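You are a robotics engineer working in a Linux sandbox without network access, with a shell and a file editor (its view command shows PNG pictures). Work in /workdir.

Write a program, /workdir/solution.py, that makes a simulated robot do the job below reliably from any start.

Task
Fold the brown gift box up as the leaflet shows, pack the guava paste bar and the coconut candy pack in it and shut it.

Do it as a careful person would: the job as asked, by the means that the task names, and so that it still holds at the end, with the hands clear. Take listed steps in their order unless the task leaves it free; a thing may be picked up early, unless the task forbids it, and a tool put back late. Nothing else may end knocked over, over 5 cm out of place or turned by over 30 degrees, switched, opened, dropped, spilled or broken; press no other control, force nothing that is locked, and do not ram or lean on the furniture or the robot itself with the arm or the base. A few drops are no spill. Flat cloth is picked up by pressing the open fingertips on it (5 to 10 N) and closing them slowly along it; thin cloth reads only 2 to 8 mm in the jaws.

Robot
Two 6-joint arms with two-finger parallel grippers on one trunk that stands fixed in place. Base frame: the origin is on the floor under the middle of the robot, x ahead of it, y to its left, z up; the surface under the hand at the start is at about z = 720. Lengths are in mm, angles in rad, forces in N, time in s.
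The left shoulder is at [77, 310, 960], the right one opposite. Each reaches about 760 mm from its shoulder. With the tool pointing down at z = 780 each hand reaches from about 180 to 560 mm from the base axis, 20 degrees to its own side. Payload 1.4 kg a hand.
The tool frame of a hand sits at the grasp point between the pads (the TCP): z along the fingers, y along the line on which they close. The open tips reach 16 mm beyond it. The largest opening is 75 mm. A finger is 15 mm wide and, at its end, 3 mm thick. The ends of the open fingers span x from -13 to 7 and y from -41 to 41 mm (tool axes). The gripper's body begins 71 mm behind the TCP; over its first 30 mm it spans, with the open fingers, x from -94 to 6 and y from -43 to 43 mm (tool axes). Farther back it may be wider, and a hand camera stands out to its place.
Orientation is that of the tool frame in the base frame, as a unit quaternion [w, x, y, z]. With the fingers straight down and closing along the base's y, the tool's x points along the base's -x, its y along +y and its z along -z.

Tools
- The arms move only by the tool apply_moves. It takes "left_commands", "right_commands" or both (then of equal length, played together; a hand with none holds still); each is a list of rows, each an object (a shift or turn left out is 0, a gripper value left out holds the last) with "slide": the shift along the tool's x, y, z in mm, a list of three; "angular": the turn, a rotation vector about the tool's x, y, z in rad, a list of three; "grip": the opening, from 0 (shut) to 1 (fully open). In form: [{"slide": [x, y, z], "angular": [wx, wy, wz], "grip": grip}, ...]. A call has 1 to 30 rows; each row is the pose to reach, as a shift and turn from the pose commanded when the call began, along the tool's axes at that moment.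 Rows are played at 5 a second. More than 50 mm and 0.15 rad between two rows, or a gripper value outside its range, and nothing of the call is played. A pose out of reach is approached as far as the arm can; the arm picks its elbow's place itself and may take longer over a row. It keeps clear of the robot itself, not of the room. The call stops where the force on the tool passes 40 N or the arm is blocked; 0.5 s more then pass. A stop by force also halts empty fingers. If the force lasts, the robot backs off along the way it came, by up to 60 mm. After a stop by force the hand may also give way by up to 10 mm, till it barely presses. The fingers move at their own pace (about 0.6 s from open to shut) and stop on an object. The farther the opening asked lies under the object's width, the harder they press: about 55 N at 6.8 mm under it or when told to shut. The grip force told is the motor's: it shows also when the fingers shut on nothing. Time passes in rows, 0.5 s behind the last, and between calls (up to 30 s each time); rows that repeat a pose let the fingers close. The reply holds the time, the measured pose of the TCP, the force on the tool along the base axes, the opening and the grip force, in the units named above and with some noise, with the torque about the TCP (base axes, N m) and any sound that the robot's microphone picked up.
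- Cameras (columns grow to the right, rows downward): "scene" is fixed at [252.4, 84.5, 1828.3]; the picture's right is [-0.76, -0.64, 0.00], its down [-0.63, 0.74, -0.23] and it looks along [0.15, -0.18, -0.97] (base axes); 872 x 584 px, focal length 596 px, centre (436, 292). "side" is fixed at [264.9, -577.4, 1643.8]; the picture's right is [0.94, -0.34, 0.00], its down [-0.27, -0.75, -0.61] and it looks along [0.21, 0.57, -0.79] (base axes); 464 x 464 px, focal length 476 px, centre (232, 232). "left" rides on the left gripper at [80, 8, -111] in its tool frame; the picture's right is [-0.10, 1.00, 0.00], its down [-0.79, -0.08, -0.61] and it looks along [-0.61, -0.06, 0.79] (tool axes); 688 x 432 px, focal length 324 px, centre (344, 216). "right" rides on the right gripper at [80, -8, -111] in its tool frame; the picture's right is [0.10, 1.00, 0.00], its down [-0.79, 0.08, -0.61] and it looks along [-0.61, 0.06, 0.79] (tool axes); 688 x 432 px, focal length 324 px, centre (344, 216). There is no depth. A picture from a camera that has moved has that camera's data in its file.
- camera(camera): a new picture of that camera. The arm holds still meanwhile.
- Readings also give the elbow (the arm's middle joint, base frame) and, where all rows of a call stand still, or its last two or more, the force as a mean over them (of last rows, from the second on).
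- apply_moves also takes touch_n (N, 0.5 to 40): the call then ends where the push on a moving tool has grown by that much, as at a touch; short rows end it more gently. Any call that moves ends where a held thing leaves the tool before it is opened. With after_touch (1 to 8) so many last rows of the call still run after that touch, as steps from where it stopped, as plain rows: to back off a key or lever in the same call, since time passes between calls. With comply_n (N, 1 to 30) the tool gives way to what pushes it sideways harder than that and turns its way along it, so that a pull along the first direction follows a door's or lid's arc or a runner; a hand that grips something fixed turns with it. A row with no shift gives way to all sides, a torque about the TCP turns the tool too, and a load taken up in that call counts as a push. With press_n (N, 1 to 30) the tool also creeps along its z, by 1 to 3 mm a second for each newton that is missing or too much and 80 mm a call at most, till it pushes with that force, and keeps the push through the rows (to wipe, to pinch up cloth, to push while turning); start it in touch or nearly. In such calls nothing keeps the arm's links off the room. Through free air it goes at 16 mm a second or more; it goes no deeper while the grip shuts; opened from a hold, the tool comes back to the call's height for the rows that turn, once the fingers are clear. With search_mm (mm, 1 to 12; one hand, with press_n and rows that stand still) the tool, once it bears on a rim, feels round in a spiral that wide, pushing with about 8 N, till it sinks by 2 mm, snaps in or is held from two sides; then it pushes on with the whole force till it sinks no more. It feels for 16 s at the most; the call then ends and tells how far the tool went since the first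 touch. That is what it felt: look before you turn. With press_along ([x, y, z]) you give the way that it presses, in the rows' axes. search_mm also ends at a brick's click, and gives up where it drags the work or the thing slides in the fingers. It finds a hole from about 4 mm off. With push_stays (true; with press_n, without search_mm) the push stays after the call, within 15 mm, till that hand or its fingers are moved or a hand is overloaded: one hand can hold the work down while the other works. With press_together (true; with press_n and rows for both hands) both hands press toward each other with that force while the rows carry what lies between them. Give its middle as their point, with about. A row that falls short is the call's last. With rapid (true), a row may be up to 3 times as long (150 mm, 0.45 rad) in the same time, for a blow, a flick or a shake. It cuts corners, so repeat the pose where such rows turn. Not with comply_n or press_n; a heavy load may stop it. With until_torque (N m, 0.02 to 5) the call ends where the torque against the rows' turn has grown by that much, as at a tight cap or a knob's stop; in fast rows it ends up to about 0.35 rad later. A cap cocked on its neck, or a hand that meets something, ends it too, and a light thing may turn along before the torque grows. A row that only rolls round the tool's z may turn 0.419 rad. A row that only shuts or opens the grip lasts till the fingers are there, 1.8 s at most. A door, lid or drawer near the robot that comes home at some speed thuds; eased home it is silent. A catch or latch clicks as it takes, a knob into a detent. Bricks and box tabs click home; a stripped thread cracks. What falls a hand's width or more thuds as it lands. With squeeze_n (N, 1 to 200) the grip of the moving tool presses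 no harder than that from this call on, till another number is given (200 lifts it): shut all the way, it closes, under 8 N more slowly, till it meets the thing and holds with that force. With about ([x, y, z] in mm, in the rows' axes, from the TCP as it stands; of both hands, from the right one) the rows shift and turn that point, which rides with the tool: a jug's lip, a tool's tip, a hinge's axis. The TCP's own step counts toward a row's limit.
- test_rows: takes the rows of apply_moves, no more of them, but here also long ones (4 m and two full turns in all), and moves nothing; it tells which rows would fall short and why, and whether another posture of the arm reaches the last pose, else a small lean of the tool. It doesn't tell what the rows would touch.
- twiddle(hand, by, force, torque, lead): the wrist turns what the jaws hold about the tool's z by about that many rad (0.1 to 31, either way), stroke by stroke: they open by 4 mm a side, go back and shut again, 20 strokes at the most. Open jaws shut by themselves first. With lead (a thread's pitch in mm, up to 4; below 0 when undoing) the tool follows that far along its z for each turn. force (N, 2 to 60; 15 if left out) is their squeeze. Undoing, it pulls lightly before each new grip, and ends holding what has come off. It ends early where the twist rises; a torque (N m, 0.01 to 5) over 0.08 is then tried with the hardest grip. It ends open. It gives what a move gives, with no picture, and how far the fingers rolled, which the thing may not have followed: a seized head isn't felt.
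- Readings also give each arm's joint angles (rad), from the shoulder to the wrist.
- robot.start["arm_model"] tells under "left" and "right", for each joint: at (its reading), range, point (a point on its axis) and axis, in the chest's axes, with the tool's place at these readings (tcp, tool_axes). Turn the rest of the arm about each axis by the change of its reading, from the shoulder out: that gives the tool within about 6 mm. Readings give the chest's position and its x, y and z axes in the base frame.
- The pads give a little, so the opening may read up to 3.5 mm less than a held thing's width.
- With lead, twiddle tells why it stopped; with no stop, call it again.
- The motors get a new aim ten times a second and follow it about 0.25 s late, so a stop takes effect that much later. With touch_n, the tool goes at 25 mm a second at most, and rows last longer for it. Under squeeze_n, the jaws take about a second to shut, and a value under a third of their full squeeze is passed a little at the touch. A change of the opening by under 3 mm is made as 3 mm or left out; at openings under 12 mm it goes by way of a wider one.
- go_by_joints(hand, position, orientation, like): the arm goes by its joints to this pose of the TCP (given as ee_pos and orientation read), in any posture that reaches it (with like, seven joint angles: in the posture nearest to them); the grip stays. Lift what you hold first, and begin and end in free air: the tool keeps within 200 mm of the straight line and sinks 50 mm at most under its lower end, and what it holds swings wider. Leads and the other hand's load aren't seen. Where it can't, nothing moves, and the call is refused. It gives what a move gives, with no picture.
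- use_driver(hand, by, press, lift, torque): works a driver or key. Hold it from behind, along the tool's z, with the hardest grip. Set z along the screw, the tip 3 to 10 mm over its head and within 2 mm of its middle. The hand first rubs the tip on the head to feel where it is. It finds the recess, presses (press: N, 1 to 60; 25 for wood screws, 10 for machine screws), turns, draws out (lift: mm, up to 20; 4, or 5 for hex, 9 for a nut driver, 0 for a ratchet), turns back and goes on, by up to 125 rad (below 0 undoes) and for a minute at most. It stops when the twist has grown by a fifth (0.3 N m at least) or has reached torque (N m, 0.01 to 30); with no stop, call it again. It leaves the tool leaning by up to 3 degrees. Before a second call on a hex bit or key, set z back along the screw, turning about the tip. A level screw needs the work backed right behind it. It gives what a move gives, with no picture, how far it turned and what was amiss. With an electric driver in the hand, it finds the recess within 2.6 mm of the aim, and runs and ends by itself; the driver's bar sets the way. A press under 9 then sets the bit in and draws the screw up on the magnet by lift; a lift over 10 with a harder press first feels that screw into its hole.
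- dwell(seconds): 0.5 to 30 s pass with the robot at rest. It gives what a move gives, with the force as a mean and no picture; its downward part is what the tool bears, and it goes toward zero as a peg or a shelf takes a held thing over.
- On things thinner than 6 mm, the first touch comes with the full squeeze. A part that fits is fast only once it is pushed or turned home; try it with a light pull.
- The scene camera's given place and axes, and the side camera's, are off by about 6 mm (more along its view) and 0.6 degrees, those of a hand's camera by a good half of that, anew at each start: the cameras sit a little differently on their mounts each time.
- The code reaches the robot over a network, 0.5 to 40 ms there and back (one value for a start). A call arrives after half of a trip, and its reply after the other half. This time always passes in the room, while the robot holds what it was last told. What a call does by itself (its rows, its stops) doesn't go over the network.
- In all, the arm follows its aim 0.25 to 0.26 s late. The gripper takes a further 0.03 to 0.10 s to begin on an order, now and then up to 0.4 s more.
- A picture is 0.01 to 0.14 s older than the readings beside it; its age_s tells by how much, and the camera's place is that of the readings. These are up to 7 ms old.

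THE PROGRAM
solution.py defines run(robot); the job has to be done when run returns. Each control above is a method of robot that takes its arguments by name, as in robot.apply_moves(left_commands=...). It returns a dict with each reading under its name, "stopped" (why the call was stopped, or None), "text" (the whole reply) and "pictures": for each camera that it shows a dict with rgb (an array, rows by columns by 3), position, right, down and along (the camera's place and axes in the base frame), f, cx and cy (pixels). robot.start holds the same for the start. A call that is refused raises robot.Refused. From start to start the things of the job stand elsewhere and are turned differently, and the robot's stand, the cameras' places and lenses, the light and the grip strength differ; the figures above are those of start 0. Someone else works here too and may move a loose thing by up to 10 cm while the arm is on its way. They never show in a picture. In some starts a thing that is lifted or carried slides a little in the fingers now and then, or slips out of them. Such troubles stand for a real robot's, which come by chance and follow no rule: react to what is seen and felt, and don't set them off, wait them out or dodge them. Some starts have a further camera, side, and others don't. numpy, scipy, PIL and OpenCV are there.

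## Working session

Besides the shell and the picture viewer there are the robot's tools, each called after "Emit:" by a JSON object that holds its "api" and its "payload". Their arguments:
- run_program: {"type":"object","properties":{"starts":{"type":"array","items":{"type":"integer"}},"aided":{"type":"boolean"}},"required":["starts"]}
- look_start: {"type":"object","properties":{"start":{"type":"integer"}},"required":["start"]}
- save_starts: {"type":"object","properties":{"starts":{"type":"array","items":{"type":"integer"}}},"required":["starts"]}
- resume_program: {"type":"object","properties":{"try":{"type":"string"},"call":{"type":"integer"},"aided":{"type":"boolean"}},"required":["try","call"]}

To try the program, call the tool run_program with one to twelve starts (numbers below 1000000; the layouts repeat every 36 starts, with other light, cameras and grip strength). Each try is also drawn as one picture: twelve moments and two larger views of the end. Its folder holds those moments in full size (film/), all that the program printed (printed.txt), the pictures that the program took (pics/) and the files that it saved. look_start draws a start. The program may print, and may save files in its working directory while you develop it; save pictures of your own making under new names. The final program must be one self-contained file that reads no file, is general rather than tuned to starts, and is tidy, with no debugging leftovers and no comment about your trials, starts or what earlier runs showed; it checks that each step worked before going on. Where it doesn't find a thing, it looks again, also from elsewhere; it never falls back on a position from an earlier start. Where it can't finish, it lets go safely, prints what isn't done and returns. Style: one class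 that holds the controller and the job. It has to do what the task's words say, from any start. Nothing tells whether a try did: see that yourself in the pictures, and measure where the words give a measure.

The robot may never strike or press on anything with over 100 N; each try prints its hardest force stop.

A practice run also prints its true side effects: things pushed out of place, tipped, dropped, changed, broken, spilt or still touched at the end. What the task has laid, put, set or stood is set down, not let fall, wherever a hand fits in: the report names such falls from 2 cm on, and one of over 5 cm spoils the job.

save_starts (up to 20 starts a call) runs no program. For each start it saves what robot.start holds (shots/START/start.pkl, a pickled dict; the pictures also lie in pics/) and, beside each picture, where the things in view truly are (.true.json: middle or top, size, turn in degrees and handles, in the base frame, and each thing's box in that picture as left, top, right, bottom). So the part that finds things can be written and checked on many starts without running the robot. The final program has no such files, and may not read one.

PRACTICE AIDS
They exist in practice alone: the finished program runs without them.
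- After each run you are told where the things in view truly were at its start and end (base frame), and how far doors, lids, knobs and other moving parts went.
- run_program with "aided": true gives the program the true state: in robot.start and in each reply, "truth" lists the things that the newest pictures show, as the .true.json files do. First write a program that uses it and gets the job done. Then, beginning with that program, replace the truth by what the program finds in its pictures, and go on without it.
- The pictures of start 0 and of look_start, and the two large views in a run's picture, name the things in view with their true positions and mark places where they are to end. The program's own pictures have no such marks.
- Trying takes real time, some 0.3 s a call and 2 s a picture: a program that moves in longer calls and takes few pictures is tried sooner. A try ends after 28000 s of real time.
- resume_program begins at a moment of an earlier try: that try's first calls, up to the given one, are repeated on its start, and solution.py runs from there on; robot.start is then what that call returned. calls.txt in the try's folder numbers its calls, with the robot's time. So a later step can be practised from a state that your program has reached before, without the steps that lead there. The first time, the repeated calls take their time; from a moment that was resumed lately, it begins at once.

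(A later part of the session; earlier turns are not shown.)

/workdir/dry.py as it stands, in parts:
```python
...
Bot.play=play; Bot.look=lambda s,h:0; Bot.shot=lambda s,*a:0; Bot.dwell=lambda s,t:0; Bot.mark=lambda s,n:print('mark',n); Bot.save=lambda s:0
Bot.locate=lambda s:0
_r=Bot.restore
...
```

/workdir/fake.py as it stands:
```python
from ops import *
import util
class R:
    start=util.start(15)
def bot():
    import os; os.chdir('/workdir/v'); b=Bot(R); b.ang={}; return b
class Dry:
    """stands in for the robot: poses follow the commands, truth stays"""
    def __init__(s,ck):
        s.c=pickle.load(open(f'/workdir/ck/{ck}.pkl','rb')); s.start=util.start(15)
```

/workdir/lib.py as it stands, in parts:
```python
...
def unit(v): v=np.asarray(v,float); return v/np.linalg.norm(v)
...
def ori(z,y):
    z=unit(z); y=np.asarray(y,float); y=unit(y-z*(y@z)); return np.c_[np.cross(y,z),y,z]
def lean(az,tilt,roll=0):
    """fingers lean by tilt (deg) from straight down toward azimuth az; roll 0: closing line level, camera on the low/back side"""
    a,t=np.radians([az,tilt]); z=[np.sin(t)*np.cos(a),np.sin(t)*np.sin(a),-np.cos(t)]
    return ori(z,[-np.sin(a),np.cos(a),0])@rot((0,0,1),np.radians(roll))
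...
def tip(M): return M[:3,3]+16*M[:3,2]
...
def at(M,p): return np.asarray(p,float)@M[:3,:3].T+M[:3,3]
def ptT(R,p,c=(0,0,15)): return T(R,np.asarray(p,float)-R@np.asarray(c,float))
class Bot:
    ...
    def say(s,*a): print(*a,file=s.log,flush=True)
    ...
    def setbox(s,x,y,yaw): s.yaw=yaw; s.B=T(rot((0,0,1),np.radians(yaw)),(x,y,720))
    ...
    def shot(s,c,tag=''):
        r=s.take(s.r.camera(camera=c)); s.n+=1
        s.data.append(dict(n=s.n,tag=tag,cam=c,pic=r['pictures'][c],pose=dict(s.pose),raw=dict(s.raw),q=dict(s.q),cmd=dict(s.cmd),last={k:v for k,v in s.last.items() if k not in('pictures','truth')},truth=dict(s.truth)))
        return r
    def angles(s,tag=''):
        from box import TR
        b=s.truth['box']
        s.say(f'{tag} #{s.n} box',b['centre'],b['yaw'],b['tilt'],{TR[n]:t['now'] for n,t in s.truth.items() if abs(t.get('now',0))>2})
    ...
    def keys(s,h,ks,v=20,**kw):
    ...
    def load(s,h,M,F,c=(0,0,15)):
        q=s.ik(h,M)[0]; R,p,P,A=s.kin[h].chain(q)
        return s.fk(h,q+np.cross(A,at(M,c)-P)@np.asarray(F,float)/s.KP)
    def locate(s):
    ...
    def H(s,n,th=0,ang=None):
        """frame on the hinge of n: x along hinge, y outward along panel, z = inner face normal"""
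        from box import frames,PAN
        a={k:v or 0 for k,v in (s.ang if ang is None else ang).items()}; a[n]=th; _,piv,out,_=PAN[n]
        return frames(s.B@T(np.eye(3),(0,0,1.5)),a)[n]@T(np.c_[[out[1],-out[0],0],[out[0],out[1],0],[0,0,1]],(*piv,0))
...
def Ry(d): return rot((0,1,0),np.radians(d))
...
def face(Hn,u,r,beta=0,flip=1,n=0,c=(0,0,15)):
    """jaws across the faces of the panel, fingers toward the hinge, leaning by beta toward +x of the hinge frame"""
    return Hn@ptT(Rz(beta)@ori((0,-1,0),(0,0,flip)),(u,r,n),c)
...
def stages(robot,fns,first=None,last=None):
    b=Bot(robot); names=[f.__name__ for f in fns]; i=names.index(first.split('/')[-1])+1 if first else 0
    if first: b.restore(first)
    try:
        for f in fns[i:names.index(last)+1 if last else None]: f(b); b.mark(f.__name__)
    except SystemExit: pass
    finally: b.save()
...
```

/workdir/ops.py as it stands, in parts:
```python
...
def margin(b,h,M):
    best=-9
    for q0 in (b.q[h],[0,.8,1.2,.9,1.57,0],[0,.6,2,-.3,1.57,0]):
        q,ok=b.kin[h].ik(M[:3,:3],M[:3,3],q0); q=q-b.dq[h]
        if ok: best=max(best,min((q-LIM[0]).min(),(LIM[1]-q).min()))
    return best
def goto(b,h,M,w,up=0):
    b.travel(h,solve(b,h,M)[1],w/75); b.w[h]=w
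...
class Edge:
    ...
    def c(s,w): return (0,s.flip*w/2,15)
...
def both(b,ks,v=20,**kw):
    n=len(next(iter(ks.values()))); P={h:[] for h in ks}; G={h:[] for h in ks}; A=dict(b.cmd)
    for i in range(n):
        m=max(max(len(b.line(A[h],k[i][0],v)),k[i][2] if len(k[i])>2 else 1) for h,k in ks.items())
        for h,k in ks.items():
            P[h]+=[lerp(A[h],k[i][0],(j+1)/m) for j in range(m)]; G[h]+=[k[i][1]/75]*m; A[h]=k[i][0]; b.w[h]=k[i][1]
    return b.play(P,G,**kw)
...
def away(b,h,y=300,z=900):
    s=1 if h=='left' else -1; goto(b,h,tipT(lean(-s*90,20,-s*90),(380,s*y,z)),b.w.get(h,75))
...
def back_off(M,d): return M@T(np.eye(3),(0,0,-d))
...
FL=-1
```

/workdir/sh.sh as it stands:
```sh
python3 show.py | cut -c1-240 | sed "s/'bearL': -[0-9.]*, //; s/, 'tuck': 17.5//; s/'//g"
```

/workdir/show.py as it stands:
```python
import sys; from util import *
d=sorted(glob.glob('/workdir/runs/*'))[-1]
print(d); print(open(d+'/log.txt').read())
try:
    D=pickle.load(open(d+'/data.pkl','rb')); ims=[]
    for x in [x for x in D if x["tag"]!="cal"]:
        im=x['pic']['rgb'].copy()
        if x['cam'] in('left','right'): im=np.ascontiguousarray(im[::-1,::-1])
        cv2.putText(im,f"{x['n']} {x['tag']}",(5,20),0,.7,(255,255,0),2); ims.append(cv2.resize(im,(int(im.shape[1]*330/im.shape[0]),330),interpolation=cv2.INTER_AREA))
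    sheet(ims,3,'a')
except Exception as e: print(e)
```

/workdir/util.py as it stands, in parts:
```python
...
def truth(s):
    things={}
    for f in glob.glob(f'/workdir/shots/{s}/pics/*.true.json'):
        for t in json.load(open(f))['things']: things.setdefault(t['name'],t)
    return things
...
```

View /workdir/v/a.png

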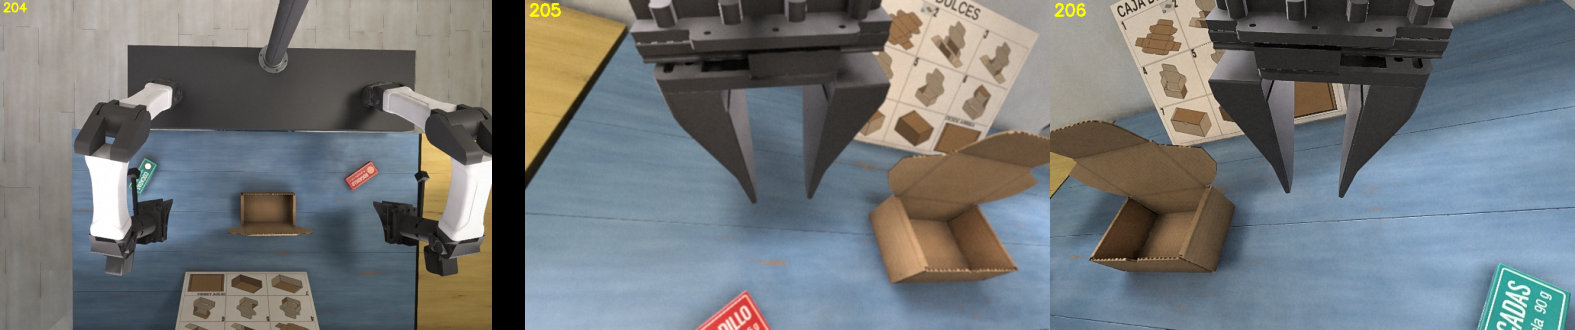

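```bash
cd /workdir; cat >> ops.py <<'E'
def seat(b,h,sx,F=12):
    K=lambda z,f=0:(b.load(h,b.P((sx*82,-8,z),90,32,-90*sx*FL*-1),(0,0,-f)),0)
    goto(b,h,K(120)[0],0); b.keys(h,[K(76)],v=20); b.track(h,[K(72),K(69)],gain=.8); b.ts(h,'over')
    b.heard=''
    for f in(4,8,F): b.track(h,[(K(64,f)[0],0,4)],gain=0); b.ts(h,'seat%d'%f)
    b.keys(h,[K(66),K(120)],v=15); b.angles('seated')
def pack(b,h,name,z,tilt=12):
    s=1 if h=='left' else -1; t=b.truth[name]; c=np.array(t['centre'],float)
    az=max((t['yaw'],t['yaw']+180),key=lambda a:margin(b,h,ptT(lean(a,tilt),c)))
    G=lambda dz:ptT(lean(az,tilt),(c[0],c[1],725+dz))
    goto(b,h,G(90),75); b.keys(h,[(G(30),75)]); b.track(h,[(G(8),75),(G(0),75,2)],gain=.7); b.ts(h,'at pack')
    b.keys(h,[(b.cmd[h],0,6)],squeeze_n=12); b.ts(h,'held'); b.keys(h,[(G(40),0),(G(130),0)],v=20)
    P=lambda dz:b.P((0,2,z+5+dz),90-s*90,tilt,0)
    goto(b,h,P(110),0); b.keys(h,[(P(75),0)]); b.track(h,[(P(70),0),(P(45),0),(P(15),0),(P(2),0),(P(0),0,2)],gain=.7); b.ts(h,'down'); b.say(b.truth[name])
    w=b.last[h+'_width']+9
    b.keys(h,[(b.cmd[h],w,4)]); M=b.cmd[h].copy(); M[2,3]+=110; b.keys(h,[(M,w)],squeeze_n=200); b.ts(h,'out'); b.say(b.truth[name]['centre'],b.truth[name]['yaw']); away(b,h)
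E
cat > solution.py <<'E'
import sys; sys.path.insert(0,'/workdir')
from ops import *
def lockL(b): pass
def seats(b):
    seat(b,'left',-1); away(b,'left'); seat(b,'right',1); away(b,'right'); b.shot('scene','cal'); b.locate()
def packs(b):
    pack(b,'left','guava paste bar',3); b.shot('scene'); b.locate(); pack(b,'right','coconut candy pack',23); b.shot('scene'); b.shot('right'); b.locate()
def run(robot): stages(robot,[lockL,seats,packs],'053/lockL')
E
python3 dry.py; python3 - <<'E'
import sys; sys.path.insert(0,'/workdir')
from util import *
t=truth(15); print(t['guava paste bar']); print(t['brown gift box'])
for s in range(36):
    t=truth(s); g=t.get('guava paste bar'); c=t.get('coconut candy pack'); bx=t['brown gift box']
    f=lambda p,y:(p['centre'][:2],p['yaw'],round(np.hypot(p['centre'][0]-60,p['centre'][1]-y))) if p else None
    print(s,bx['centre'][:2],bx['yaw'],f(g,300),f(c,-300))
E
```

```text
mark seats
call 231 ['packs:7', 'pack:210', 'goto:10', 'travel:153'] left near tuck 4 .. left near tuck 4 3
call 238 ['packs:7', 'pack:212', 'keys:127'] left near front -1 .. left near front -1 2
call 239 ['packs:7', 'pack:212', 'keys:127'] left near front -1 .. left near front -1 1
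call 240 ['pack:212', 'away:102', 'goto:10', 'travel:153'] left near tuck -9 .. left near tuck -6 2
call 247 ['packs:7', 'pack:210', 'goto:10', 'travel:153'] right near tuck -1 .. right near tuck -1 1
call 254 ['packs:7', 'pack:212', 'keys:127'] right near front 1 .. right near front 1 2
call 255 ['packs:7', 'pack:212', 'keys:127'] right near front 3 .. right near tuck -1 2
call 256 ['pack:212', 'away:102', 'goto:10', 'travel:153'] right near tuck -1 .. right near tuck -1 1
mark packs
{'name': 'guava paste bar', 'centre': [310.0, 324.0, 730.0], 'size': [110.0, 48.0, 20.0], 'yaw': -55.0, 'tilt': 0, 'foot_top_z': [720.0, 740.0], 'box': [88, 123, 140, 152]}
{'name': 'brown gift box', 'centre': [361.0, -76.0, 721.0], 'size': [176.0, 103.0, 3.0], 'yaw': -96.0, 'tilt': 0, 'foot_top_z': [720.0, 723.0], 'box': [165, 206, 250, 281]}
0 [388.0, -30.0] -74.0 ([537.0, 252.0], 142.0, 479) ([570.0, -299.0], 52.0, 510)
1 [417.0, -20.0] -152.0 ([318.0, 289.0], -158.0, 258) ([332.0, -362.0], 144.0, 279)
2 [471.0, -177.0] 136.0 ([426.0, 210.0], 43.0, 377) ([481.0, -487.0], -155.0, 461)
3 [431.0, -105.0] 98.0 ([402.0, 275.0], -21.0, 343) ([406.0, -370.0], 132.0, 353)
4 [318.0, 41.0] -109.0 ([569.0, 322.0], -133.0, 509) ([486.0, -254.0], 4.0, 428)
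5 [455.0, -69.0] 28.0 ([350.0, 366.0], 157.0, 297) ([412.0, -311.0], 100.0, 352)
6 [452.0, -65.0] 60.0 ([503.0, 244.0], -75.0, 447) ([455.0, -285.0], 118.0, 395)
7 [520.0, -36.0] 102.0 ([497.0, 243.0], 7.0, 441) ([537.0, -293.0], 1.0, 477)
8 [341.0, 104.0] -110.0 ([475.0, 416.0], -172.0, 431) ([473.0, -184.0], -89.0, 429)
9 [420.0, 13.0] -90.0 ([476.0, 371.0], -117.0, 422) ([514.0, -255.0], -34.0, 456)
10 [446.0, -78.0] -106.0 ([681.0, 137.0], -170.0, 642) ([597.0, -360.0], 147.0, 540)
11 [538.0, -18.0] 112.0 ([601.0, 280.0], -177.0, 541) ([459.0, -357.0], -118.0, 403)
12 [411.0, -109.0] -58.0 ([376.0, 254.0], -146.0, 319) ([384.0, -468.0], 151.0, 365)
13 [460.0, -82.0] -102.0 ([586.0, 258.0], 75.0, 528) ([532.0, -399.0], -174.0, 482)
14 [491.0, -11.0] 86.0 ([557.0, 351.0], 137.0, 500) ([457.0, -265.0], -21.0, 399)
15 [361.0, -76.0] -96.0 ([310.0, 324.0], -55.0, 251) ([317.0, -425.0], -29.0, 286)
16 [438.0, -108.0] 117.0 ([298.0, 153.0], -145.0, 280) ([382.0, -383.0], -144.0, 333)
17 [448.0, 0.0] 0.0 ([489.0, 355.0], 16.0, 433) ([376.0, -320.0], 54.0, 317)
18 [539.0, -194.0] 50.0 ([598.0, 166.0], -112.0, 554) ([572.0, -413.0], -52.0, 524)
19 [337.0, 17.0] -71.0 ([584.0, 294.0], 7.0, 524) ([570.0, -366.0], -40.0, 514)
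20 [288.0, -16.0] -101.0 ([381.0, 323.0], -3.0, 322) ([345.0, -253.0], -159.0, 289)
21 [387.0, 41.0] -41.0 ([318.0, 367.0], -14.0, 267) ([508.0, -234.0], 44.0, 453)
22 [533.0, -57.0] 128.0 ([433.0, 207.0], 117.0, 384) ([408.0, -343.0], -72.0, 351)
23 [385.0, -27.0] -86.0 ([491.0, 277.0], -20.0, 432) ([396.0, -377.0], 73.0, 345)
24 [352.0, -17.0] -141.0 ([338.0, 247.0], -106.0, 283) ([378.0, -389.0], -44.0, 330)
25 [421.0, -197.0] 120.0 ([535.0, 126.0], 67.0, 506) ([489.0, -486.0], 16.0, 468)
26 [545.0, 3.0] 73.0 ([579.0, 349.0], 37.0, 521) ([471.0, -385.0], -156.0, 420)
27 [358.0, -39.0] 38.0 ([426.0, 424.0], -109.0, 386) ([409.0, -345.0], -13.0, 352)
28 [463.0, 10.0] 78.0 ([444.0, 401.0], -108.0, 397) ([532.0, -215.0], -13.0, 480)
29 [357.0, -162.0] -92.0 ([321.0, 199.0], 20.0, 280) ([339.0, -466.0], -54.0, 325)
30 [365.0, -94.0] -67.0 ([328.0, 270.0], -51.0, 270) ([525.0, -447.0], 151.0, 488)
31 [432.0, -43.0] -100.0 ([550.0, 283.0], -66.0, 490) ([650.0, -350.0], 155.0, 592)
32 [454.0, -9.0] -23.0 ([423.0, 292.0], 35.0, 363) ([525.0, -262.0], -137.0, 467)
33 [360.0, -46.0] -75.0 ([521.0, 303.0], 166.0, 461) ([523.0, -254.0], -89.0, 465)
34 [499.0, -71.0] 99.0 ([328.0, 238.0], -61.0, 275) ([406.0, -385.0], 86.0, 356)
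35 [529.0, -171.0] 49.0 ([601.0, 213.0], 62.0, 548) ([479.0, -393.0], 9.0, 429)
```

```bash
cd /workdir; python3 - <<'E'
s=open('ops.py').read()
s=s.replace("P=lambda dz:b.P((0,2,z+5+dz),90-s*90,tilt,0)","P=lambda dz,o=0:b.P((-s*o,0,z+5+dz),90-s*90,tilt,0)")
s=s.replace("goto(b,h,P(110),0); b.keys(h,[(P(75),0)])","goto(b,h,P(95-z,170),0); b.keys(h,[(P(85-z),0)])")
s=s.replace("[(P(70),0),(P(45),0),(P(15),0)","[(P(75-z),0),(P(50-z),0),(P(15),0)")
s=s.replace("M[2,3]+=110; b.keys(h,[(M,w)],squeeze_n=200)","M[2,3]+=85-z; b.keys(h,[(M,w),(P(85-z,170),w)],squeeze_n=200)")
open('ops.py','w').write(s)
E
python3 dry.py
```

```text
mark seats
call 238 ['packs:7', 'pack:212', 'keys:127'] left near front 1 .. left near front 1 2
call 239 ['packs:7', 'pack:212', 'keys:127'] left near front -0 .. left near tuck 3 3
call 254 ['packs:7', 'pack:212', 'keys:127'] right near front -1 .. right near front -1 2
call 255 ['packs:7', 'pack:212', 'keys:127'] right near front 3 .. right near front 3 1
mark packs
```

Emit:
{"api": "resume_program", "payload": {"try": "053_start15", "call": 206, "aided": true}}

```text
start 15: the program ran to its end; ended at 517 s after 54 calls; force stops 0; side effects: none; picture: runs/054_start15/film.png
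truly, at the start (base frame, mm): brown gift box middle [361.0, -76.0, 721.0], turned -96.0 degrees; guava paste bar middle [310.0, 324.0, 730.0], turned -55.0 degrees; brown gift box inside top [365.0, -77.0, 723.0], turned -96.0 degrees; coconut candy pack middle [317.0, -425.0, 729.0], turned -29.0 degrees; brown gift box left wall top middle [378.0, 78.0, 721.0], turned to -0.0 degrees (shut 90.0, open 0.0); brown gift box left front ear middle [292.0, 40.0, 721.0], turned to -0.0 degrees (shut 90.0, open 0.0); brown gift box left inner wall middle [382.0, 111.0, 721.0], turned to -0.0 degrees (shut 90.0, open 0.0); brown gift box left outer wall middle [374.0, 43.0, 721.0], turned to -0.0 degrees (shut 90.0, open 0.0); brown gift box right outer wall middle [347.0, -195.0, 721.0], turned to -0.0 degrees (shut 90.0, open 0.0); brown gift box right wall top middle [343.0, -230.0, 721.0], turned to -0.0 degrees (shut 90.0, open 0.0); brown gift box right inner wall middle [340.0, -264.0, 721.0], turned to -0.0 degrees (shut 90.0, open 0.0); brown gift box left back ear middle [454.0, 22.0, 721.0], turned to 0.0 degrees (shut 90.0, open 0.0); brown gift box right front ear middle [268.0, -174.0, 721.0], turned to -0.0 degrees (shut 90.0, open 0.0); brown gift box right back ear middle [430.0, -192.0, 721.0], turned to 0.0 degrees (shut 90.0, open 0.0); brown gift box front wall middle [279.0, -67.0, 721.0], turned to 0.0 degrees (shut 90.0, open 0.0); brown gift box back wall middle [443.0, -85.0, 721.0], turned to -0.0 degrees (shut 90.0, open 0.0)
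truly, at the end (base frame, mm): brown gift box middle [428.0, 3.0, 721.0], turned -85.0 degrees; guava paste bar middle [431.0, 4.0, 733.0], turned -85.0 degrees; brown gift box inside top [432.0, 4.0, 723.0], turned -85.0 degrees; coconut candy pack middle [420.0, 5.0, 752.0], turned 91.0 degrees; brown gift box left lid wing middle [475.0, 107.0, 834.0], turned to -1.2 degrees (shut 90.0, open 0.0); brown gift box right lid wing middle [490.0, -92.0, 834.0], turned to 0.1 degrees (shut 90.0, open 0.0); brown gift box left wall top middle [421.0, 88.0, 785.0], turned to 88.8 degrees (shut 90.0, open 0.0); brown gift box right wall top middle [435.0, -82.0, 784.0], turned to 91.2 degrees (shut 90.0, open 0.0); brown gift box left outer wall middle [421.0, 92.0, 753.0], turned to 89.5 degrees (shut 90.0, open 0.0); brown gift box left front ear middle [392.0, 86.0, 752.0], turned to 89.4 degrees (shut 90.0, open 0.0); brown gift box right outer wall middle [435.0, -85.0, 753.0], turned to 89.6 degrees (shut 90.0, open 0.0); brown gift box left inner wall middle [421.0, 84.0, 754.0], turned to 90.5 degrees (shut 90.0, open 0.0); brown gift box left back ear middle [450.0, 90.0, 752.0], turned to 89.4 degrees (shut 90.0, open 0.0); brown gift box right inner wall middle [434.0, -78.0, 754.0], turned to 88.2 degrees (shut 90.0, open 0.0); brown gift box tuck flap middle [467.0, 6.0, 906.0], turned to 42.3 degrees (shut 90.0, open 0.0); brown gift box lid middle [482.0, 8.0, 834.0], turned to -1.5 degrees (shut 90.0, open 0.0)
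truly, parts that move: brown gift box left wall top turns from 90 (shut) to 0 (open) degrees: -0 at the start, -0 to 99.3 on the way, 88.8 at the end; brown gift box left front ear turns from 90 (shut) to 0 (open) degrees: -0 at the start, -0 to 90 on the way, 89.4 at the end; brown gift box left inner wall turns from 90 (shut) to 0 (open) degrees: -0 at the start, -0 to 109.6 on the way, 90.5 at the end; brown gift box left outer wall turns from 90 (shut) to 0 (open) degrees: -0 at the start, -0 to 90.4 on the way, 89.5 at the end; brown gift box right outer wall turns from 90 (shut) to 0 (open) degrees: -0 at the start, -0 to 89.6 on the way, 89.6 at the end; brown gift box right wall top turns from 90 (shut) to 0 (open) degrees: -0 at the start, -0 to 91.2 on the way, 91.2 at the end; brown gift box right inner wall turns from 90 (shut) to 0 (open) degrees: -0 at the start, -0 to 97.1 on the way, 88.2 at the end; brown gift box left back ear turns from 90 (shut) to 0 (open) degrees: 0 at the start, 0 to 90 on the way, 89.4 at the end
```

```bash
cd /workdir; sh sh.sh | sed "s/[fb]ear[LR]: [0-9.]*, //g; s/outer[LR]: [0-9.]*, //g"
```

```text
/workdir/runs/054_start15
over #210 left pt [-81.4  -7.9  69.3] off aim [0.6 0.1 0.3] push [ 0.1  0.8 -0.9] w 0.0
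      #210 box [423.0, -2.0, 721.0] -89.0 0 {topL: 78.7, innerL: 100.5, topR: 82.2, innerR: 97.1, front: 89.1, back: 88.6, tuck: 17.6}
   !! [heard: click]
seat4 #211 left pt [-81.7  -9.4  66.4] off aim [ 5.7 11.7 17.1] push [-0.2  2.  -5.8] w 0.0
      #211 box [423.0, -2.0, 721.0] -89.0 0 {topL: 81.0, innerL: 98.3, topR: 82.2, innerR: 97.1, front: 89.2, back: 89.1, tuck: 17.6}
seat8 #212 left pt [-81.4  -9.7  64.7] off aim [11.9 25.1 29.2] push [-0.1  1.5 -9.1] w 0.0
      #212 box [423.0, -2.0, 721.0] -89.0 0 {topL: 86.1, innerL: 93.2, topR: 82.2, innerR: 97.1, front: 89.3, back: 89.2, tuck: 17.6}
seat12 #213 left pt [-81.1 -10.4  63.6] off aim [18.6 38.8 41. ] push [ -0.3   1.  -12.6] w 0.0
      #213 box [423.0, -2.0, 721.0] -89.0 0 {topL: 88.7, innerL: 90.6, topR: 82.2, innerR: 97.1, front: 89.3, back: 89.3, tuck: 17.6}
seated #214 box [423.0, -2.0, 721.0] -89.0 0 {topL: 88.8, innerL: 90.5, topR: 82.2, innerR: 97.1, front: 89.3, back: 89.3, tuck: 17.6}
over #219 right pt [82.7 -8.4 68.4] off aim [ 0.7 -0.4 -0.6] push [-0.4  0.2  0.5] w 0.0
      #219 box [423.0, -2.0, 721.0] -89.0 0 {topL: 88.8, innerL: 90.5, topR: 82.2, innerR: 97.1, front: 89.3, back: 89.3, tuck: 17.6}
seat4 #220 right pt [ 82.6 -10.   65. ] off aim [-4.6 11.4 15.7] push [ 0.2  1.3 -5.1] w 0.0
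      #220 box [423.0, -2.0, 721.0] -89.0 0 {topL: 88.8, innerL: 90.5, topR: 85.3, innerR: 94.0, front: 89.4, back: 89.3, tuck: 17.6}
seat8 #221 right pt [ 82.1 -10.7  63.4] off aim [-11.   24.8  27.9] push [ 0.2  0.8 -8.7] w 0.0
      #221 box [423.0, -2.0, 722.0] -89.0 0 {topL: 88.8, innerL: 90.5, topR: 88.9, innerR: 90.4, front: 89.4, back: 89.3, tuck: 17.6}
seat12 #222 right pt [ 81.9 -11.4  62. ] off aim [-17.4  38.8  39.3] push [  0.2   0.5 -12.2] w 0.0
      #222 box [423.0, -2.0, 722.0] -89.0 0 {topL: 88.8, innerL: 90.5, topR: 91.2, innerR: 88.2, front: 89.4, back: 89.3, tuck: 17.6}
seated #223 box [423.0, -2.0, 721.0] -89.0 0 {topL: 88.8, innerL: 90.5, topR: 91.2, innerR: 88.2, front: 89.4, back: 89.3, tuck: 17.6}
== mark seats call 225
at pack #229 left pt [-327.3 -109.5    5.1] off aim [ 0.3 -0.3  0.1] push [ 0.   0.4 -2.1] w 75.0
      #229 box [423.0, -2.0, 721.0] -89.0 0 {topL: 88.8, innerL: 90.5, topR: 91.2, innerR: 88.2, front: 89.4, back: 89.3, tuck: 17.6}
held #230 left pt [-327.5 -109.7    4.6] off aim [ 0.1 -0.5 -0.4] push [ 0.   0.1 -0.9] w 47.0
      #230 box [423.0, -2.0, 721.0] -89.0 0 {topL: 88.8, innerL: 90.5, topR: 91.2, innerR: 88.2, front: 89.4, back: 89.3, tuck: 17.6}
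   !! [the left forearm leant on something, up to 5 N]
   !! [the left forearm leant on something, up to 6 N]
   !! [the left forearm leant on something, up to 4 N]
down #238 left pt [ 4.4  5.8 15. ] off aim [4.4 5.8 7. ] push [-0.3 -0.3 -6.1] w 46.8
      #238 box [422.0, -6.0, 729.0] -88.0 8 {topL: 88.8, innerL: 90.5, topR: 91.2, innerR: 88.2, front: 89.4, back: 86.9, lid: -7.6, 
{name: guava paste bar, centre: [430.0, -8.0, 743.0], size: [110.0, 48.0, 20.0], yaw: -89.0, tilt: 1, foot_top_z: [732.0, 754.0]}
   !! [the left forearm leant on something, up to 4 N]
out #240 left pt [-170.5   -1.7   89.7] off aim [-170.5   -1.7   81.7] push [ 0.3  0.2 -0.2] w 55.8
      #240 box [422.0, 0.0, 721.0] -89.0 0 {topL: 88.8, innerL: 90.5, topR: 91.2, innerR: 88.2, front: 89.2, back: 88.9, tuck: 38.1}
[425.0, 0.0, 733.0] -89.0
at pack #246 right pt [ 424.9 -111.7    6.1] off aim [ 1.5 -2.3  1.1] push [-0.8  1.3 -3.7] w 74.5
      #246 box [422.0, 0.0, 721.0] -89.0 0 {topL: 88.8, innerL: 90.5, topR: 91.2, innerR: 88.2, front: 89.2, back: 88.9, tuck: 38.1}
held #247 right pt [ 424.1 -112.4    4.8] off aim [ 0.7 -2.9 -0.2] push [-0.7  1.  -2.3] w 49.8
      #247 box [422.0, 0.0, 721.0] -89.0 0 {topL: 88.8, innerL: 90.5, topR: 91.2, innerR: 88.2, front: 89.2, back: 88.9, tuck: 38.1}
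down #255 right pt [-0.7  0.5 30. ] off aim [-0.7  0.5  2. ] push [ 0.3 -0.1 -0.7] w 49.8
      #255 box [428.0, 3.0, 724.0] -85.0 3 {topL: 88.8, innerL: 90.5, topR: 91.2, innerR: 88.2, front: 89.4, back: 89.0, lid: -3.5, t
{name: coconut candy pack, centre: [422.0, 5.0, 757.0], size: [118.0, 50.0, 18.0], yaw: 91.0, tilt: 1, foot_top_z: [746.0, 768.0]}
out #257 right pt [172.6  -3.6  84.1] off aim [172.6  -3.6  56.1] push [-0.5  0.1  2.5] w 58.8
      #257 box [428.0, 3.0, 721.0] -85.0 0 {topL: 88.8, innerL: 90.5, topR: 91.2, innerR: 88.2, front: 89.3, back: 89.0, tuck: 42.3}
[420.0, 5.0, 752.0] 91.0
== mark packs call 260
```

View /workdir/v/a.png

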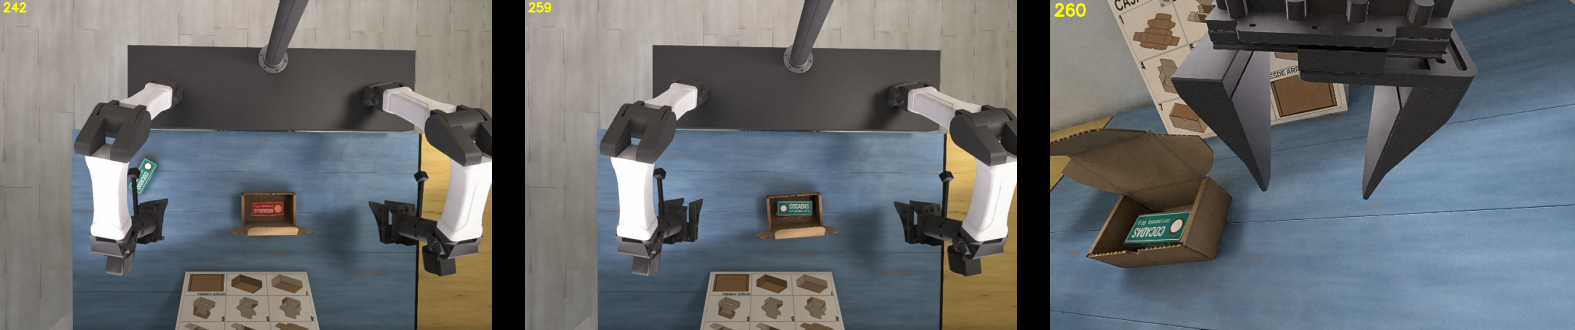

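```bash
cd /workdir; cat >> ops.py <<'E'
def tuckfold(b,h,top=118,back=-50):
    s=1 if h=='right' else -1; L0,T0=b.ang['lid'],b.ang['tuck']
    def K(L,Tk,w,out=0,fwd=0,rows=1,fl=None):
        M=face(b.H('tuck',Tk,{**b.ang,'lid':L}),s*15,34,-s*20,fl or flip); M[:3,3]-=b.B[:3,1]*fwd
        return back_off(M,out),w,rows
    flip=max((1,-1),key=lambda f:min(margin(b,h,K(L,Tk,0,fl=f)[0]) for L,Tk in((L0,T0),(back,top)))); b.say('flip',flip)
    goto(b,h,K(L0,T0,30,60)[0],30); b.track(h,[K(L0,T0,30,20),K(L0,T0,30)],gain=.6); b.ts(h,'at tuck')
    b.keys(h,[K(L0,T0,15,rows=2),K(L0,T0,0,rows=4)],squeeze_n=20); b.ts(h,'grip'); b.ang['tuck']=None
    for ts in((.2,.4,.6),(.8,1,1)):
        b.keys(h,[K(L0+t*(back-L0),T0+t*(top-T0),0,rows=2) for t in ts],v=10); b.aim[h]=b.cmd[h]; b.ts(h,'fold')
    b.dwell(2)
    b.keys(h,[K(-30,80,0),K(-25,70,0),K(-25,70,30,rows=4),K(-25,70,30,70)],v=12,squeeze_n=200); b.angles('rel'); away(b,h)
def wings(b,Lend=48):
    L0=b.ang['lid']
    def K(h,L,x,d,w,yaw=0,s=62,tilt=20,rows=1,rollL=None):
        """front fingertip at x, d in front of the lid, s along it"""
        sx=1 if h=='right' else -1; Hl=b.H('lid',L)
        Hr=b.H('lid',L if rollL is None else rollL)
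        z=Hr[:3,:3]@Ry(sx*yaw)@[-sx,0,0]; z=unit(z*np.cos(np.radians(tilt))-[0,0,np.sin(np.radians(tilt))])
        R=ori(z,Hr[:3,2]*-sx*FW[h]); side=np.sign(R[:,1]@Hl[:3,2])
        return ptT(R,at(Hl,(sx*x,s,d)),(0,side*(w/2+1.3),15)),w,rows
    FW={'left':1,'right':1}
    for h in FW: FW[h]=1 if K(h,0,100,0,30)[0][2,0]<0 else -1
    for n in('wingL','wingR','lid'): b.ang[n]=None
    for h in FW: goto(b,h,K(h,L0,190,-14,20)[0],20)
    def go(tag,*ks,**kw):
        both(b,{h:[K(h,*k,**kw) for k in ks] for h in FW},v=8)
        for h in FW: b.aim[h]=b.cmd[h]; b.say('  ',h,at(np.linalg.inv(b.B),tip(b.pose[h]))-at(np.linalg.inv(b.B),tip(b.cmd[h])))
        b.angles(tag)
    go('behind',(L0,115,-14,20))
    go('30',(L0,115,0,20),(L0,112,15,30),(L0,108,28,40))
    go('60',(L0+5,98,38,50))
    go('80',(L0+8,86,40,54),yaw=6)
    go('98',(L0+10,72,38,50),yaw=12)
    for L in(10,25,38,Lend): go('L%d'%L,(L,71,35,42),yaw=14)
    b.dwell(3); b.shot('scene')
    go('out',(Lend,130,35,42),yaw=14); b.dwell(2); b.angles('wait')
    for h in FW: away(b,h)
E
cat > solution.py <<'E'
import sys; sys.path.insert(0,'/workdir')
from ops import *
def packs(b): pass
def tuck(b):
    tuckfold(b,'right'); b.shot('scene'); b.shot('right'); b.locate()
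def wing(b):
    wings(b); b.shot('scene'); b.shot('right'); b.locate()
def run(robot): stages(robot,[packs,tuck,wing],'054/packs')
E
sed -i 's/^Bot.locate=lambda s:0/Bot.locate=lambda s:s.ang.update({k:DRY.get(k,0) for k,v in s.ang.items() if v is None})\nDRY={"tuck":67,"lid":-22,"back":85}/' dry.py
python3 dry.py
```

```text
mark tuck
call 270 ['wing:7', 'wings:237', 'goto:10', 'travel:153'] right joint 6 0.02 .. right joint 6 0.02 3
call 277 ['wing:7', 'wings:247', 'go:239', 'both:54'] left near tuck -0 .. right near tuck 1 5
call 278 ['wing:7', 'wings:247', 'go:239', 'both:54'] left near tuck -0 .. right joint 6 -0.18 5
call 279 ['wing:7', 'wings:247', 'go:239', 'both:54'] left joint 6 0.01 .. right joint 6 -0.28 3
call 280 ['wing:7', 'wings:249', 'go:239', 'both:54'] left joint 6 -0.03 .. right joint 6 -0.61 16
call 281 ['wings:250', 'away:102', 'goto:10', 'travel:153'] left joint 6 -0.22 .. left joint 6 -0.00 3
call 282 ['wings:250', 'away:102', 'goto:10', 'travel:153'] right joint 6 -0.49 .. right joint 6 -0.01 5
mark wing
```

```bash
cd /workdir; cat > t.py <<'E'
from fake import *
b=bot(); b.setbox(430,0,270)
for p in((110,85,120),(72,-15,85)):
  for yaw in(0,15):
    for tilt in(10,25,40):
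      for fl in(1,-1):
        out=[]
        for L in(-30,-15,0,15,30,45,60):
            n=np.array([0,-np.cos(np.radians(L)),-np.sin(np.radians(L))])
            z=np.array([-np.cos(np.radians(yaw)),0,0])+n*np.sin(np.radians(yaw)); z=unit(z*np.cos(np.radians(tilt))-[0,0,np.sin(np.radians(tilt))])
            R=ori(z,n*fl); out.append(margin(b,'right',b.B@ptT(R,p)))
        print(p,yaw,tilt,'cam low' if R[2,0]<0 else 'cam high',np.round(out,2).tolist())
E
python3 t.py
```

```text
(110, 85, 120) 0 10 cam low [0.09, 0.09, 0.09, 0.09, 0.09, -0.11, -0.39]
(110, 85, 120) 0 10 cam high [-0.16, 0.08, 0.08, 0.08, 0.08, 0.08, 0.08]
(110, 85, 120) 0 25 cam low [0.35, 0.35, 0.35, 0.35, 0.16, -0.1, -0.38]
(110, 85, 120) 0 25 cam high [-0.09, 0.16, 0.34, 0.34, 0.34, 0.35, 0.35]
(110, 85, 120) 0 40 cam low [0.62, 0.62, 0.62, 0.48, 0.27, 0.03, -0.26]
(110, 85, 120) 0 40 cam high [-0.06, 0.16, 0.37, 0.57, 0.61, 0.61, 0.61]
(110, 85, 120) 15 10 cam low [-9.0, -9.0, -9.0, -0.5, -0.58, -0.67, -0.77]
(110, 85, 120) 15 10 cam high [-9.0, -9.0, -9.0, -9.0, -9.0, -0.06, 0.24]
(110, 85, 120) 15 25 cam low [-0.22, -0.11, 0.02, -0.01, -0.17, -0.34, -0.54]
(110, 85, 120) 15 25 cam high [0.09, 0.04, 0.04, 0.07, 0.14, 0.24, 0.37]
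(110, 85, 120) 15 40 cam low [0.19, 0.19, 0.24, 0.28, 0.11, -0.09, -0.33]
(110, 85, 120) 15 40 cam high [0.21, 0.32, 0.28, 0.28, 0.3, 0.34, 0.4]
(72, -15, 85) 0 10 cam low [0.14, 0.15, 0.15, 0.15, 0.16, 0.16, 0.16]
(72, -15, 85) 0 10 cam high [-0.76, -0.48, -0.2, 0.07, 0.12, 0.12, 0.12]
(72, -15, 85) 0 25 cam low [0.39, 0.4, 0.4, 0.4, 0.4, 0.21, -0.06]
(72, -15, 85) 0 25 cam high [-0.38, -0.12, 0.14, 0.36, 0.36, 0.36, 0.37]
(72, -15, 85) 0 40 cam low [0.66, 0.66, 0.67, 0.67, 0.5, 0.26, -0.02]
(72, -15, 85) 0 40 cam high [-0.27, -0.04, 0.17, 0.38, 0.59, 0.62, 0.63]
(72, -15, 85) 15 10 cam low [-0.26, -0.06, -0.07, -0.12, -0.2, -0.3, -0.41]
(72, -15, 85) 15 10 cam high [-0.05, 0.08, 0.13, 0.18, 0.22, 0.26, 0.3]
(72, -15, 85) 15 25 cam low [0.23, 0.29, 0.34, 0.27, 0.1, -0.08, -0.28]
(72, -15, 85) 15 25 cam high [0.2, 0.31, 0.36, 0.41, 0.45, 0.49, 0.52]
(72, -15, 85) 15 40 cam low [0.53, 0.56, 0.6, 0.49, 0.32, 0.13, -0.1]
(72, -15, 85) 15 40 cam high [0.01, 0.23, 0.42, 0.59, 0.68, 0.71, 0.74]
```

```bash
cd /workdir; python3 - <<'E'
s=open('ops.py').read()
s=s.replace("s=62,tilt=20,rows=1,rollL=None","s=60,tilt=30,rows=1").replace("Hr=b.H('lid',L if rollL is None else rollL)","Hr=b.H('lid',min(L,38))")
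s=s.replace(",yaw=6)",")").replace(",yaw=12)",")").replace(",yaw=14)",")")
open('ops.py','w').write(s)
E
python3 dry.py
```

```text
mark tuck
call 277 ['wing:7', 'wings:247', 'go:239', 'both:54'] left near tuck 2 .. right near tuck -0 3
call 278 ['wing:7', 'wings:247', 'go:239', 'both:54'] left near tuck -0 .. right near tuck 2 2
call 280 ['wing:7', 'wings:249', 'go:239', 'both:54'] right joint 6 0.02 .. right joint 6 -0.10 4
call 282 ['wings:250', 'away:102', 'goto:10', 'travel:153'] right joint 6 0.00 .. right joint 6 0.00 1
mark wing
```

Emit:
{"api": "resume_program", "payload": {"try": "054_start15", "call": 260, "aided": true}}

```text
start 15: the program ran to its end; ended at 576 s after 30 calls; force stops 0; side effects: none; picture: runs/055_start15/film.png
truly, at the start (base frame, mm): brown gift box middle [361.0, -76.0, 721.0], turned -96.0 degrees; guava paste bar middle [310.0, 324.0, 730.0], turned -55.0 degrees; brown gift box inside top [365.0, -77.0, 723.0], turned -96.0 degrees; coconut candy pack middle [317.0, -425.0, 729.0], turned -29.0 degrees; brown gift box left wall top middle [378.0, 78.0, 721.0], turned to -0.0 degrees (shut 90.0, open 0.0); brown gift box left front ear middle [292.0, 40.0, 721.0], turned to -0.0 degrees (shut 90.0, open 0.0); brown gift box left inner wall middle [382.0, 111.0, 721.0], turned to -0.0 degrees (shut 90.0, open 0.0); brown gift box left outer wall middle [374.0, 43.0, 721.0], turned to -0.0 degrees (shut 90.0, open 0.0); brown gift box right outer wall middle [347.0, -195.0, 721.0], turned to -0.0 degrees (shut 90.0, open 0.0); brown gift box right wall top middle [343.0, -230.0, 721.0], turned to -0.0 degrees (shut 90.0, open 0.0); brown gift box right inner wall middle [340.0, -264.0,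 721.0], turned to -0.0 degrees (shut 90.0, open 0.0); brown gift box left back ear middle [454.0, 22.0, 721.0], turned to 0.0 degrees (shut 90.0, open 0.0); brown gift box right front ear middle [268.0, -174.0, 721.0], turned to -0.0 degrees (shut 90.0, open 0.0); brown gift box right back ear middle [430.0, -192.0, 721.0], turned to 0.0 degrees (shut 90.0, open 0.0); brown gift box front wall middle [279.0, -67.0, 721.0], turned to 0.0 degrees (shut 90.0, open 0.0); brown gift box back wall middle [443.0, -85.0, 721.0], turned to -0.0 degrees (shut 90.0, open 0.0)
truly, at the end (base frame, mm): brown gift box middle [369.0, -2.0, 721.0], turned -89.0 degrees; guava paste bar middle [395.0, -1.0, 733.0], turned -89.0 degrees; brown gift box inside top [373.0, -2.0, 723.0], turned -89.0 degrees; coconut candy pack middle [393.0, 0.0, 752.0], turned 91.0 degrees; brown gift box right lid wing middle [406.0, -102.0, 832.0], turned to 1.2 degrees (shut 90.0, open 0.0); brown gift box left lid wing middle [401.0, 99.0, 832.0], turned to 0.7 degrees (shut 90.0, open 0.0); brown gift box right wall top middle [371.0, -88.0, 784.0], turned to 91.1 degrees (shut 90.0, open 0.0); brown gift box left wall top middle [367.0, 83.0, 785.0], turned to 88.8 degrees (shut 90.0, open 0.0); brown gift box right outer wall middle [371.0, -91.0, 753.0], turned to 89.6 degrees (shut 90.0, open 0.0); brown gift box left outer wall middle [367.0, 86.0, 753.0], turned to 89.6 degrees (shut 90.0, open 0.0); brown gift box right back ear middle [399.0, -87.0, 751.0], turned to 89.5 degrees (shut 90.0, open 0.0); brown gift box right inner wall middle [371.0, -84.0, 754.0], turned to 88.2 degrees (shut 90.0, open 0.0); brown gift box left inner wall middle [367.0, 79.0, 754.0], turned to 90.6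 degrees (shut 90.0, open 0.0); brown gift box tuck flap middle [364.0, -2.0, 893.0], turned to 43.2 degrees (shut 90.0, open 0.0); brown gift box lid middle [404.0, -2.0, 832.0], turned to 16.6 degrees (shut 90.0, open 0.0); brown gift box back wall middle [420.0, -1.0, 753.0], turned to 91.2 degrees (shut 90.0, open 0.0)
truly, parts that move: brown gift box left wall top turns from 90 (shut) to 0 (open) degrees: -0 at the start, -0 to 88.8 on the way, 88.8 at the end; brown gift box left front ear turns from 90 (shut) to 0 (open) degrees: -0 at the start, -0 to -0 on the way, -0 at the end; brown gift box left inner wall turns from 90 (shut) to 0 (open) degrees: -0 at the start, -0 to 100.5 on the way, 90.6 at the end; brown gift box left outer wall turns from 90 (shut) to 0 (open) degrees: -0 at the start, -0 to 89.7 on the way, 89.6 at the end; brown gift box right outer wall turns from 90 (shut) to 0 (open) degrees: -0 at the start, -0 to 89.6 on the way, 89.6 at the end; brown gift box right wall top turns from 90 (shut) to 0 (open) degrees: -0 at the start, -0 to 91.2 on the way, 91.1 at the end; brown gift box right inner wall turns from 90 (shut) to 0 (open) degrees: -0 at the start, -0 to 97.1 on the way, 88.2 at the end; brown gift box left back ear turns from 90 (shut) to 0 (open) degrees: 0 at the start, 0 to 89.5 on the way, 89.4 at the end
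```

```bash
cd /workdir; cat > sh2.sh <<'E'
python3 show.py | sed "s/'//g; s/[fb]ear[LR]: [0-9.]*,* *//g; s/outer[LR]: [0-9.]*,* *//g; s/top[LR]: [0-9.]*,* *//g; s/inner[LR]: [0-9.]*,* *//g" | cut -c1-200
E
sh sh2.sh
```

```text
/workdir/runs/055_start15
flip 1
at tuck #263 right pt [ 17.2  33.1 187. ] off aim [ 2.2 -2.  -2.5] push [-0.4  0.2  0.5] w 29.8
      #263 box [428.0, 3.0, 721.0] -85.0 0 {front: 89.3, back: 89.0, tuck: 42.3}
grip #264 right pt [ 16.6  33.9 185.1] off aim [ 1.6 -1.2 -4.4] push [-0.1 -0.4  0.9] w 2.5
      #264 box [428.0, 3.0, 721.0] -85.0 0 {front: 89.3, back: 89.0, tuck: 41.7}
fold #265 right pt [ 16.1  76.1 170.6] off aim [ 1.1 -0.1  2.8] push [-0.9  2.2 -1.3] w 2.5
      #265 box [431.0, 5.0, 735.0] -85.0 15 {front: 89.4, back: 89.0, lid: -3.4, tuck: 75.6}
fold #266 right pt [ 14.2 101.7 152.7] off aim [-0.8  3.4 12.6] push [-0.6  1.7 -1.7] w 2.5
      #266 box [436.0, 5.0, 746.0] -85.0 29 {front: 89.4, back: 89.0, lid: 2.7, tuck: 96.5}
rel #268 box [429.0, 3.0, 721.0] -86.0 0 {front: 89.4, back: 89.1, tuck: 42.7}
== mark tuck call 271
   left [-0.6 -0.4 -1.5]
   right [ 4.7 -3.8 -9.6]
behind #274 box [429.0, 3.0, 721.0] -86.0 0 {front: 89.4, back: 89.1, tuck: 42.7}
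   left [-1.9  2.7 -0.3]
   right [ 4.9 -0.8 -7. ]
30 #275 box [412.0, 3.0, 721.0] -87.0 0 {front: 89.4, back: 91.2, wingR: 5.2, lid: 4.6, tuck: 42.8, wingL: 5.0}
   left [-1.7  3.5  0.8]
   right [ 4.3 -0.8 -6.4]
60 #276 box [398.0, 1.0, 721.0] -88.0 0 {front: 89.4, back: 91.2, wingR: 6.0, lid: 6.7, tuck: 42.8, wingL: 6.2}
   left [-1.3  3.6  1.4]
   right [ 3.9 -1.  -6.7]
80 #277 box [389.0, 0.0, 721.0] -88.0 0 {front: 89.4, back: 91.2, wingR: 5.7, lid: 6.7, tuck: 42.9, wingL: 5.9}
   left [-1.7  4.   1.2]
   right [ 4.4 -0.  -6.5]
98 #278 box [385.0, 0.0, 721.0] -88.0 0 {front: 89.4, back: 91.2, wingR: 5.4, lid: 6.6, tuck: 42.9, wingL: 6.3}
   left [-0.8  4.7  1.9]
   right [ 3.9 -0.7 -6.5]
L10 #279 box [385.0, 0.0, 721.0] -89.0 0 {front: 89.4, back: 91.2, wingR: 4.7, lid: 6.0, tuck: 42.9, wingL: 5.4}
   left [0.2 5.4 4.5]
   right [ 2.2  3.1 -0.8]
L25 #280 box [383.0, -1.0, 721.0] -89.0 0 {front: 89.4, back: 91.2, wingR: 3.3, lid: 15.2, tuck: 42.9, wingL: 6.9}
   left [1.7 4.5 4.7]
   right [ 1.5  0.4 -0.2]
L38 #281 box [382.0, -1.0, 721.0] -89.0 0 {front: 89.4, back: 91.2, wingR: 3.4, lid: 30.2, tuck: 43.0, wingL: 4.4}
   left [ 2.4  7.1 10.9]
   right [1.6 4.3 5.9]
L48 #282 box [382.0, -1.0, 721.0] -89.0 0 {front: 89.4, back: 91.2, wingR: 2.6, lid: 33.6, tuck: 43.0, wingL: 5.1}
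   left [ 0.4 -1.4  0. ]
   right [-0.8 -3.9 -2.2]
out #285 box [369.0, -2.0, 721.0] -89.0 0 {front: 89.4, back: 91.2, lid: 16.6, tuck: 43.2}
wait #286 box [369.0, -2.0, 721.0] -89.0 0 {front: 89.4, back: 91.2, lid: 16.6, tuck: 43.2}
== mark wing call 290
```

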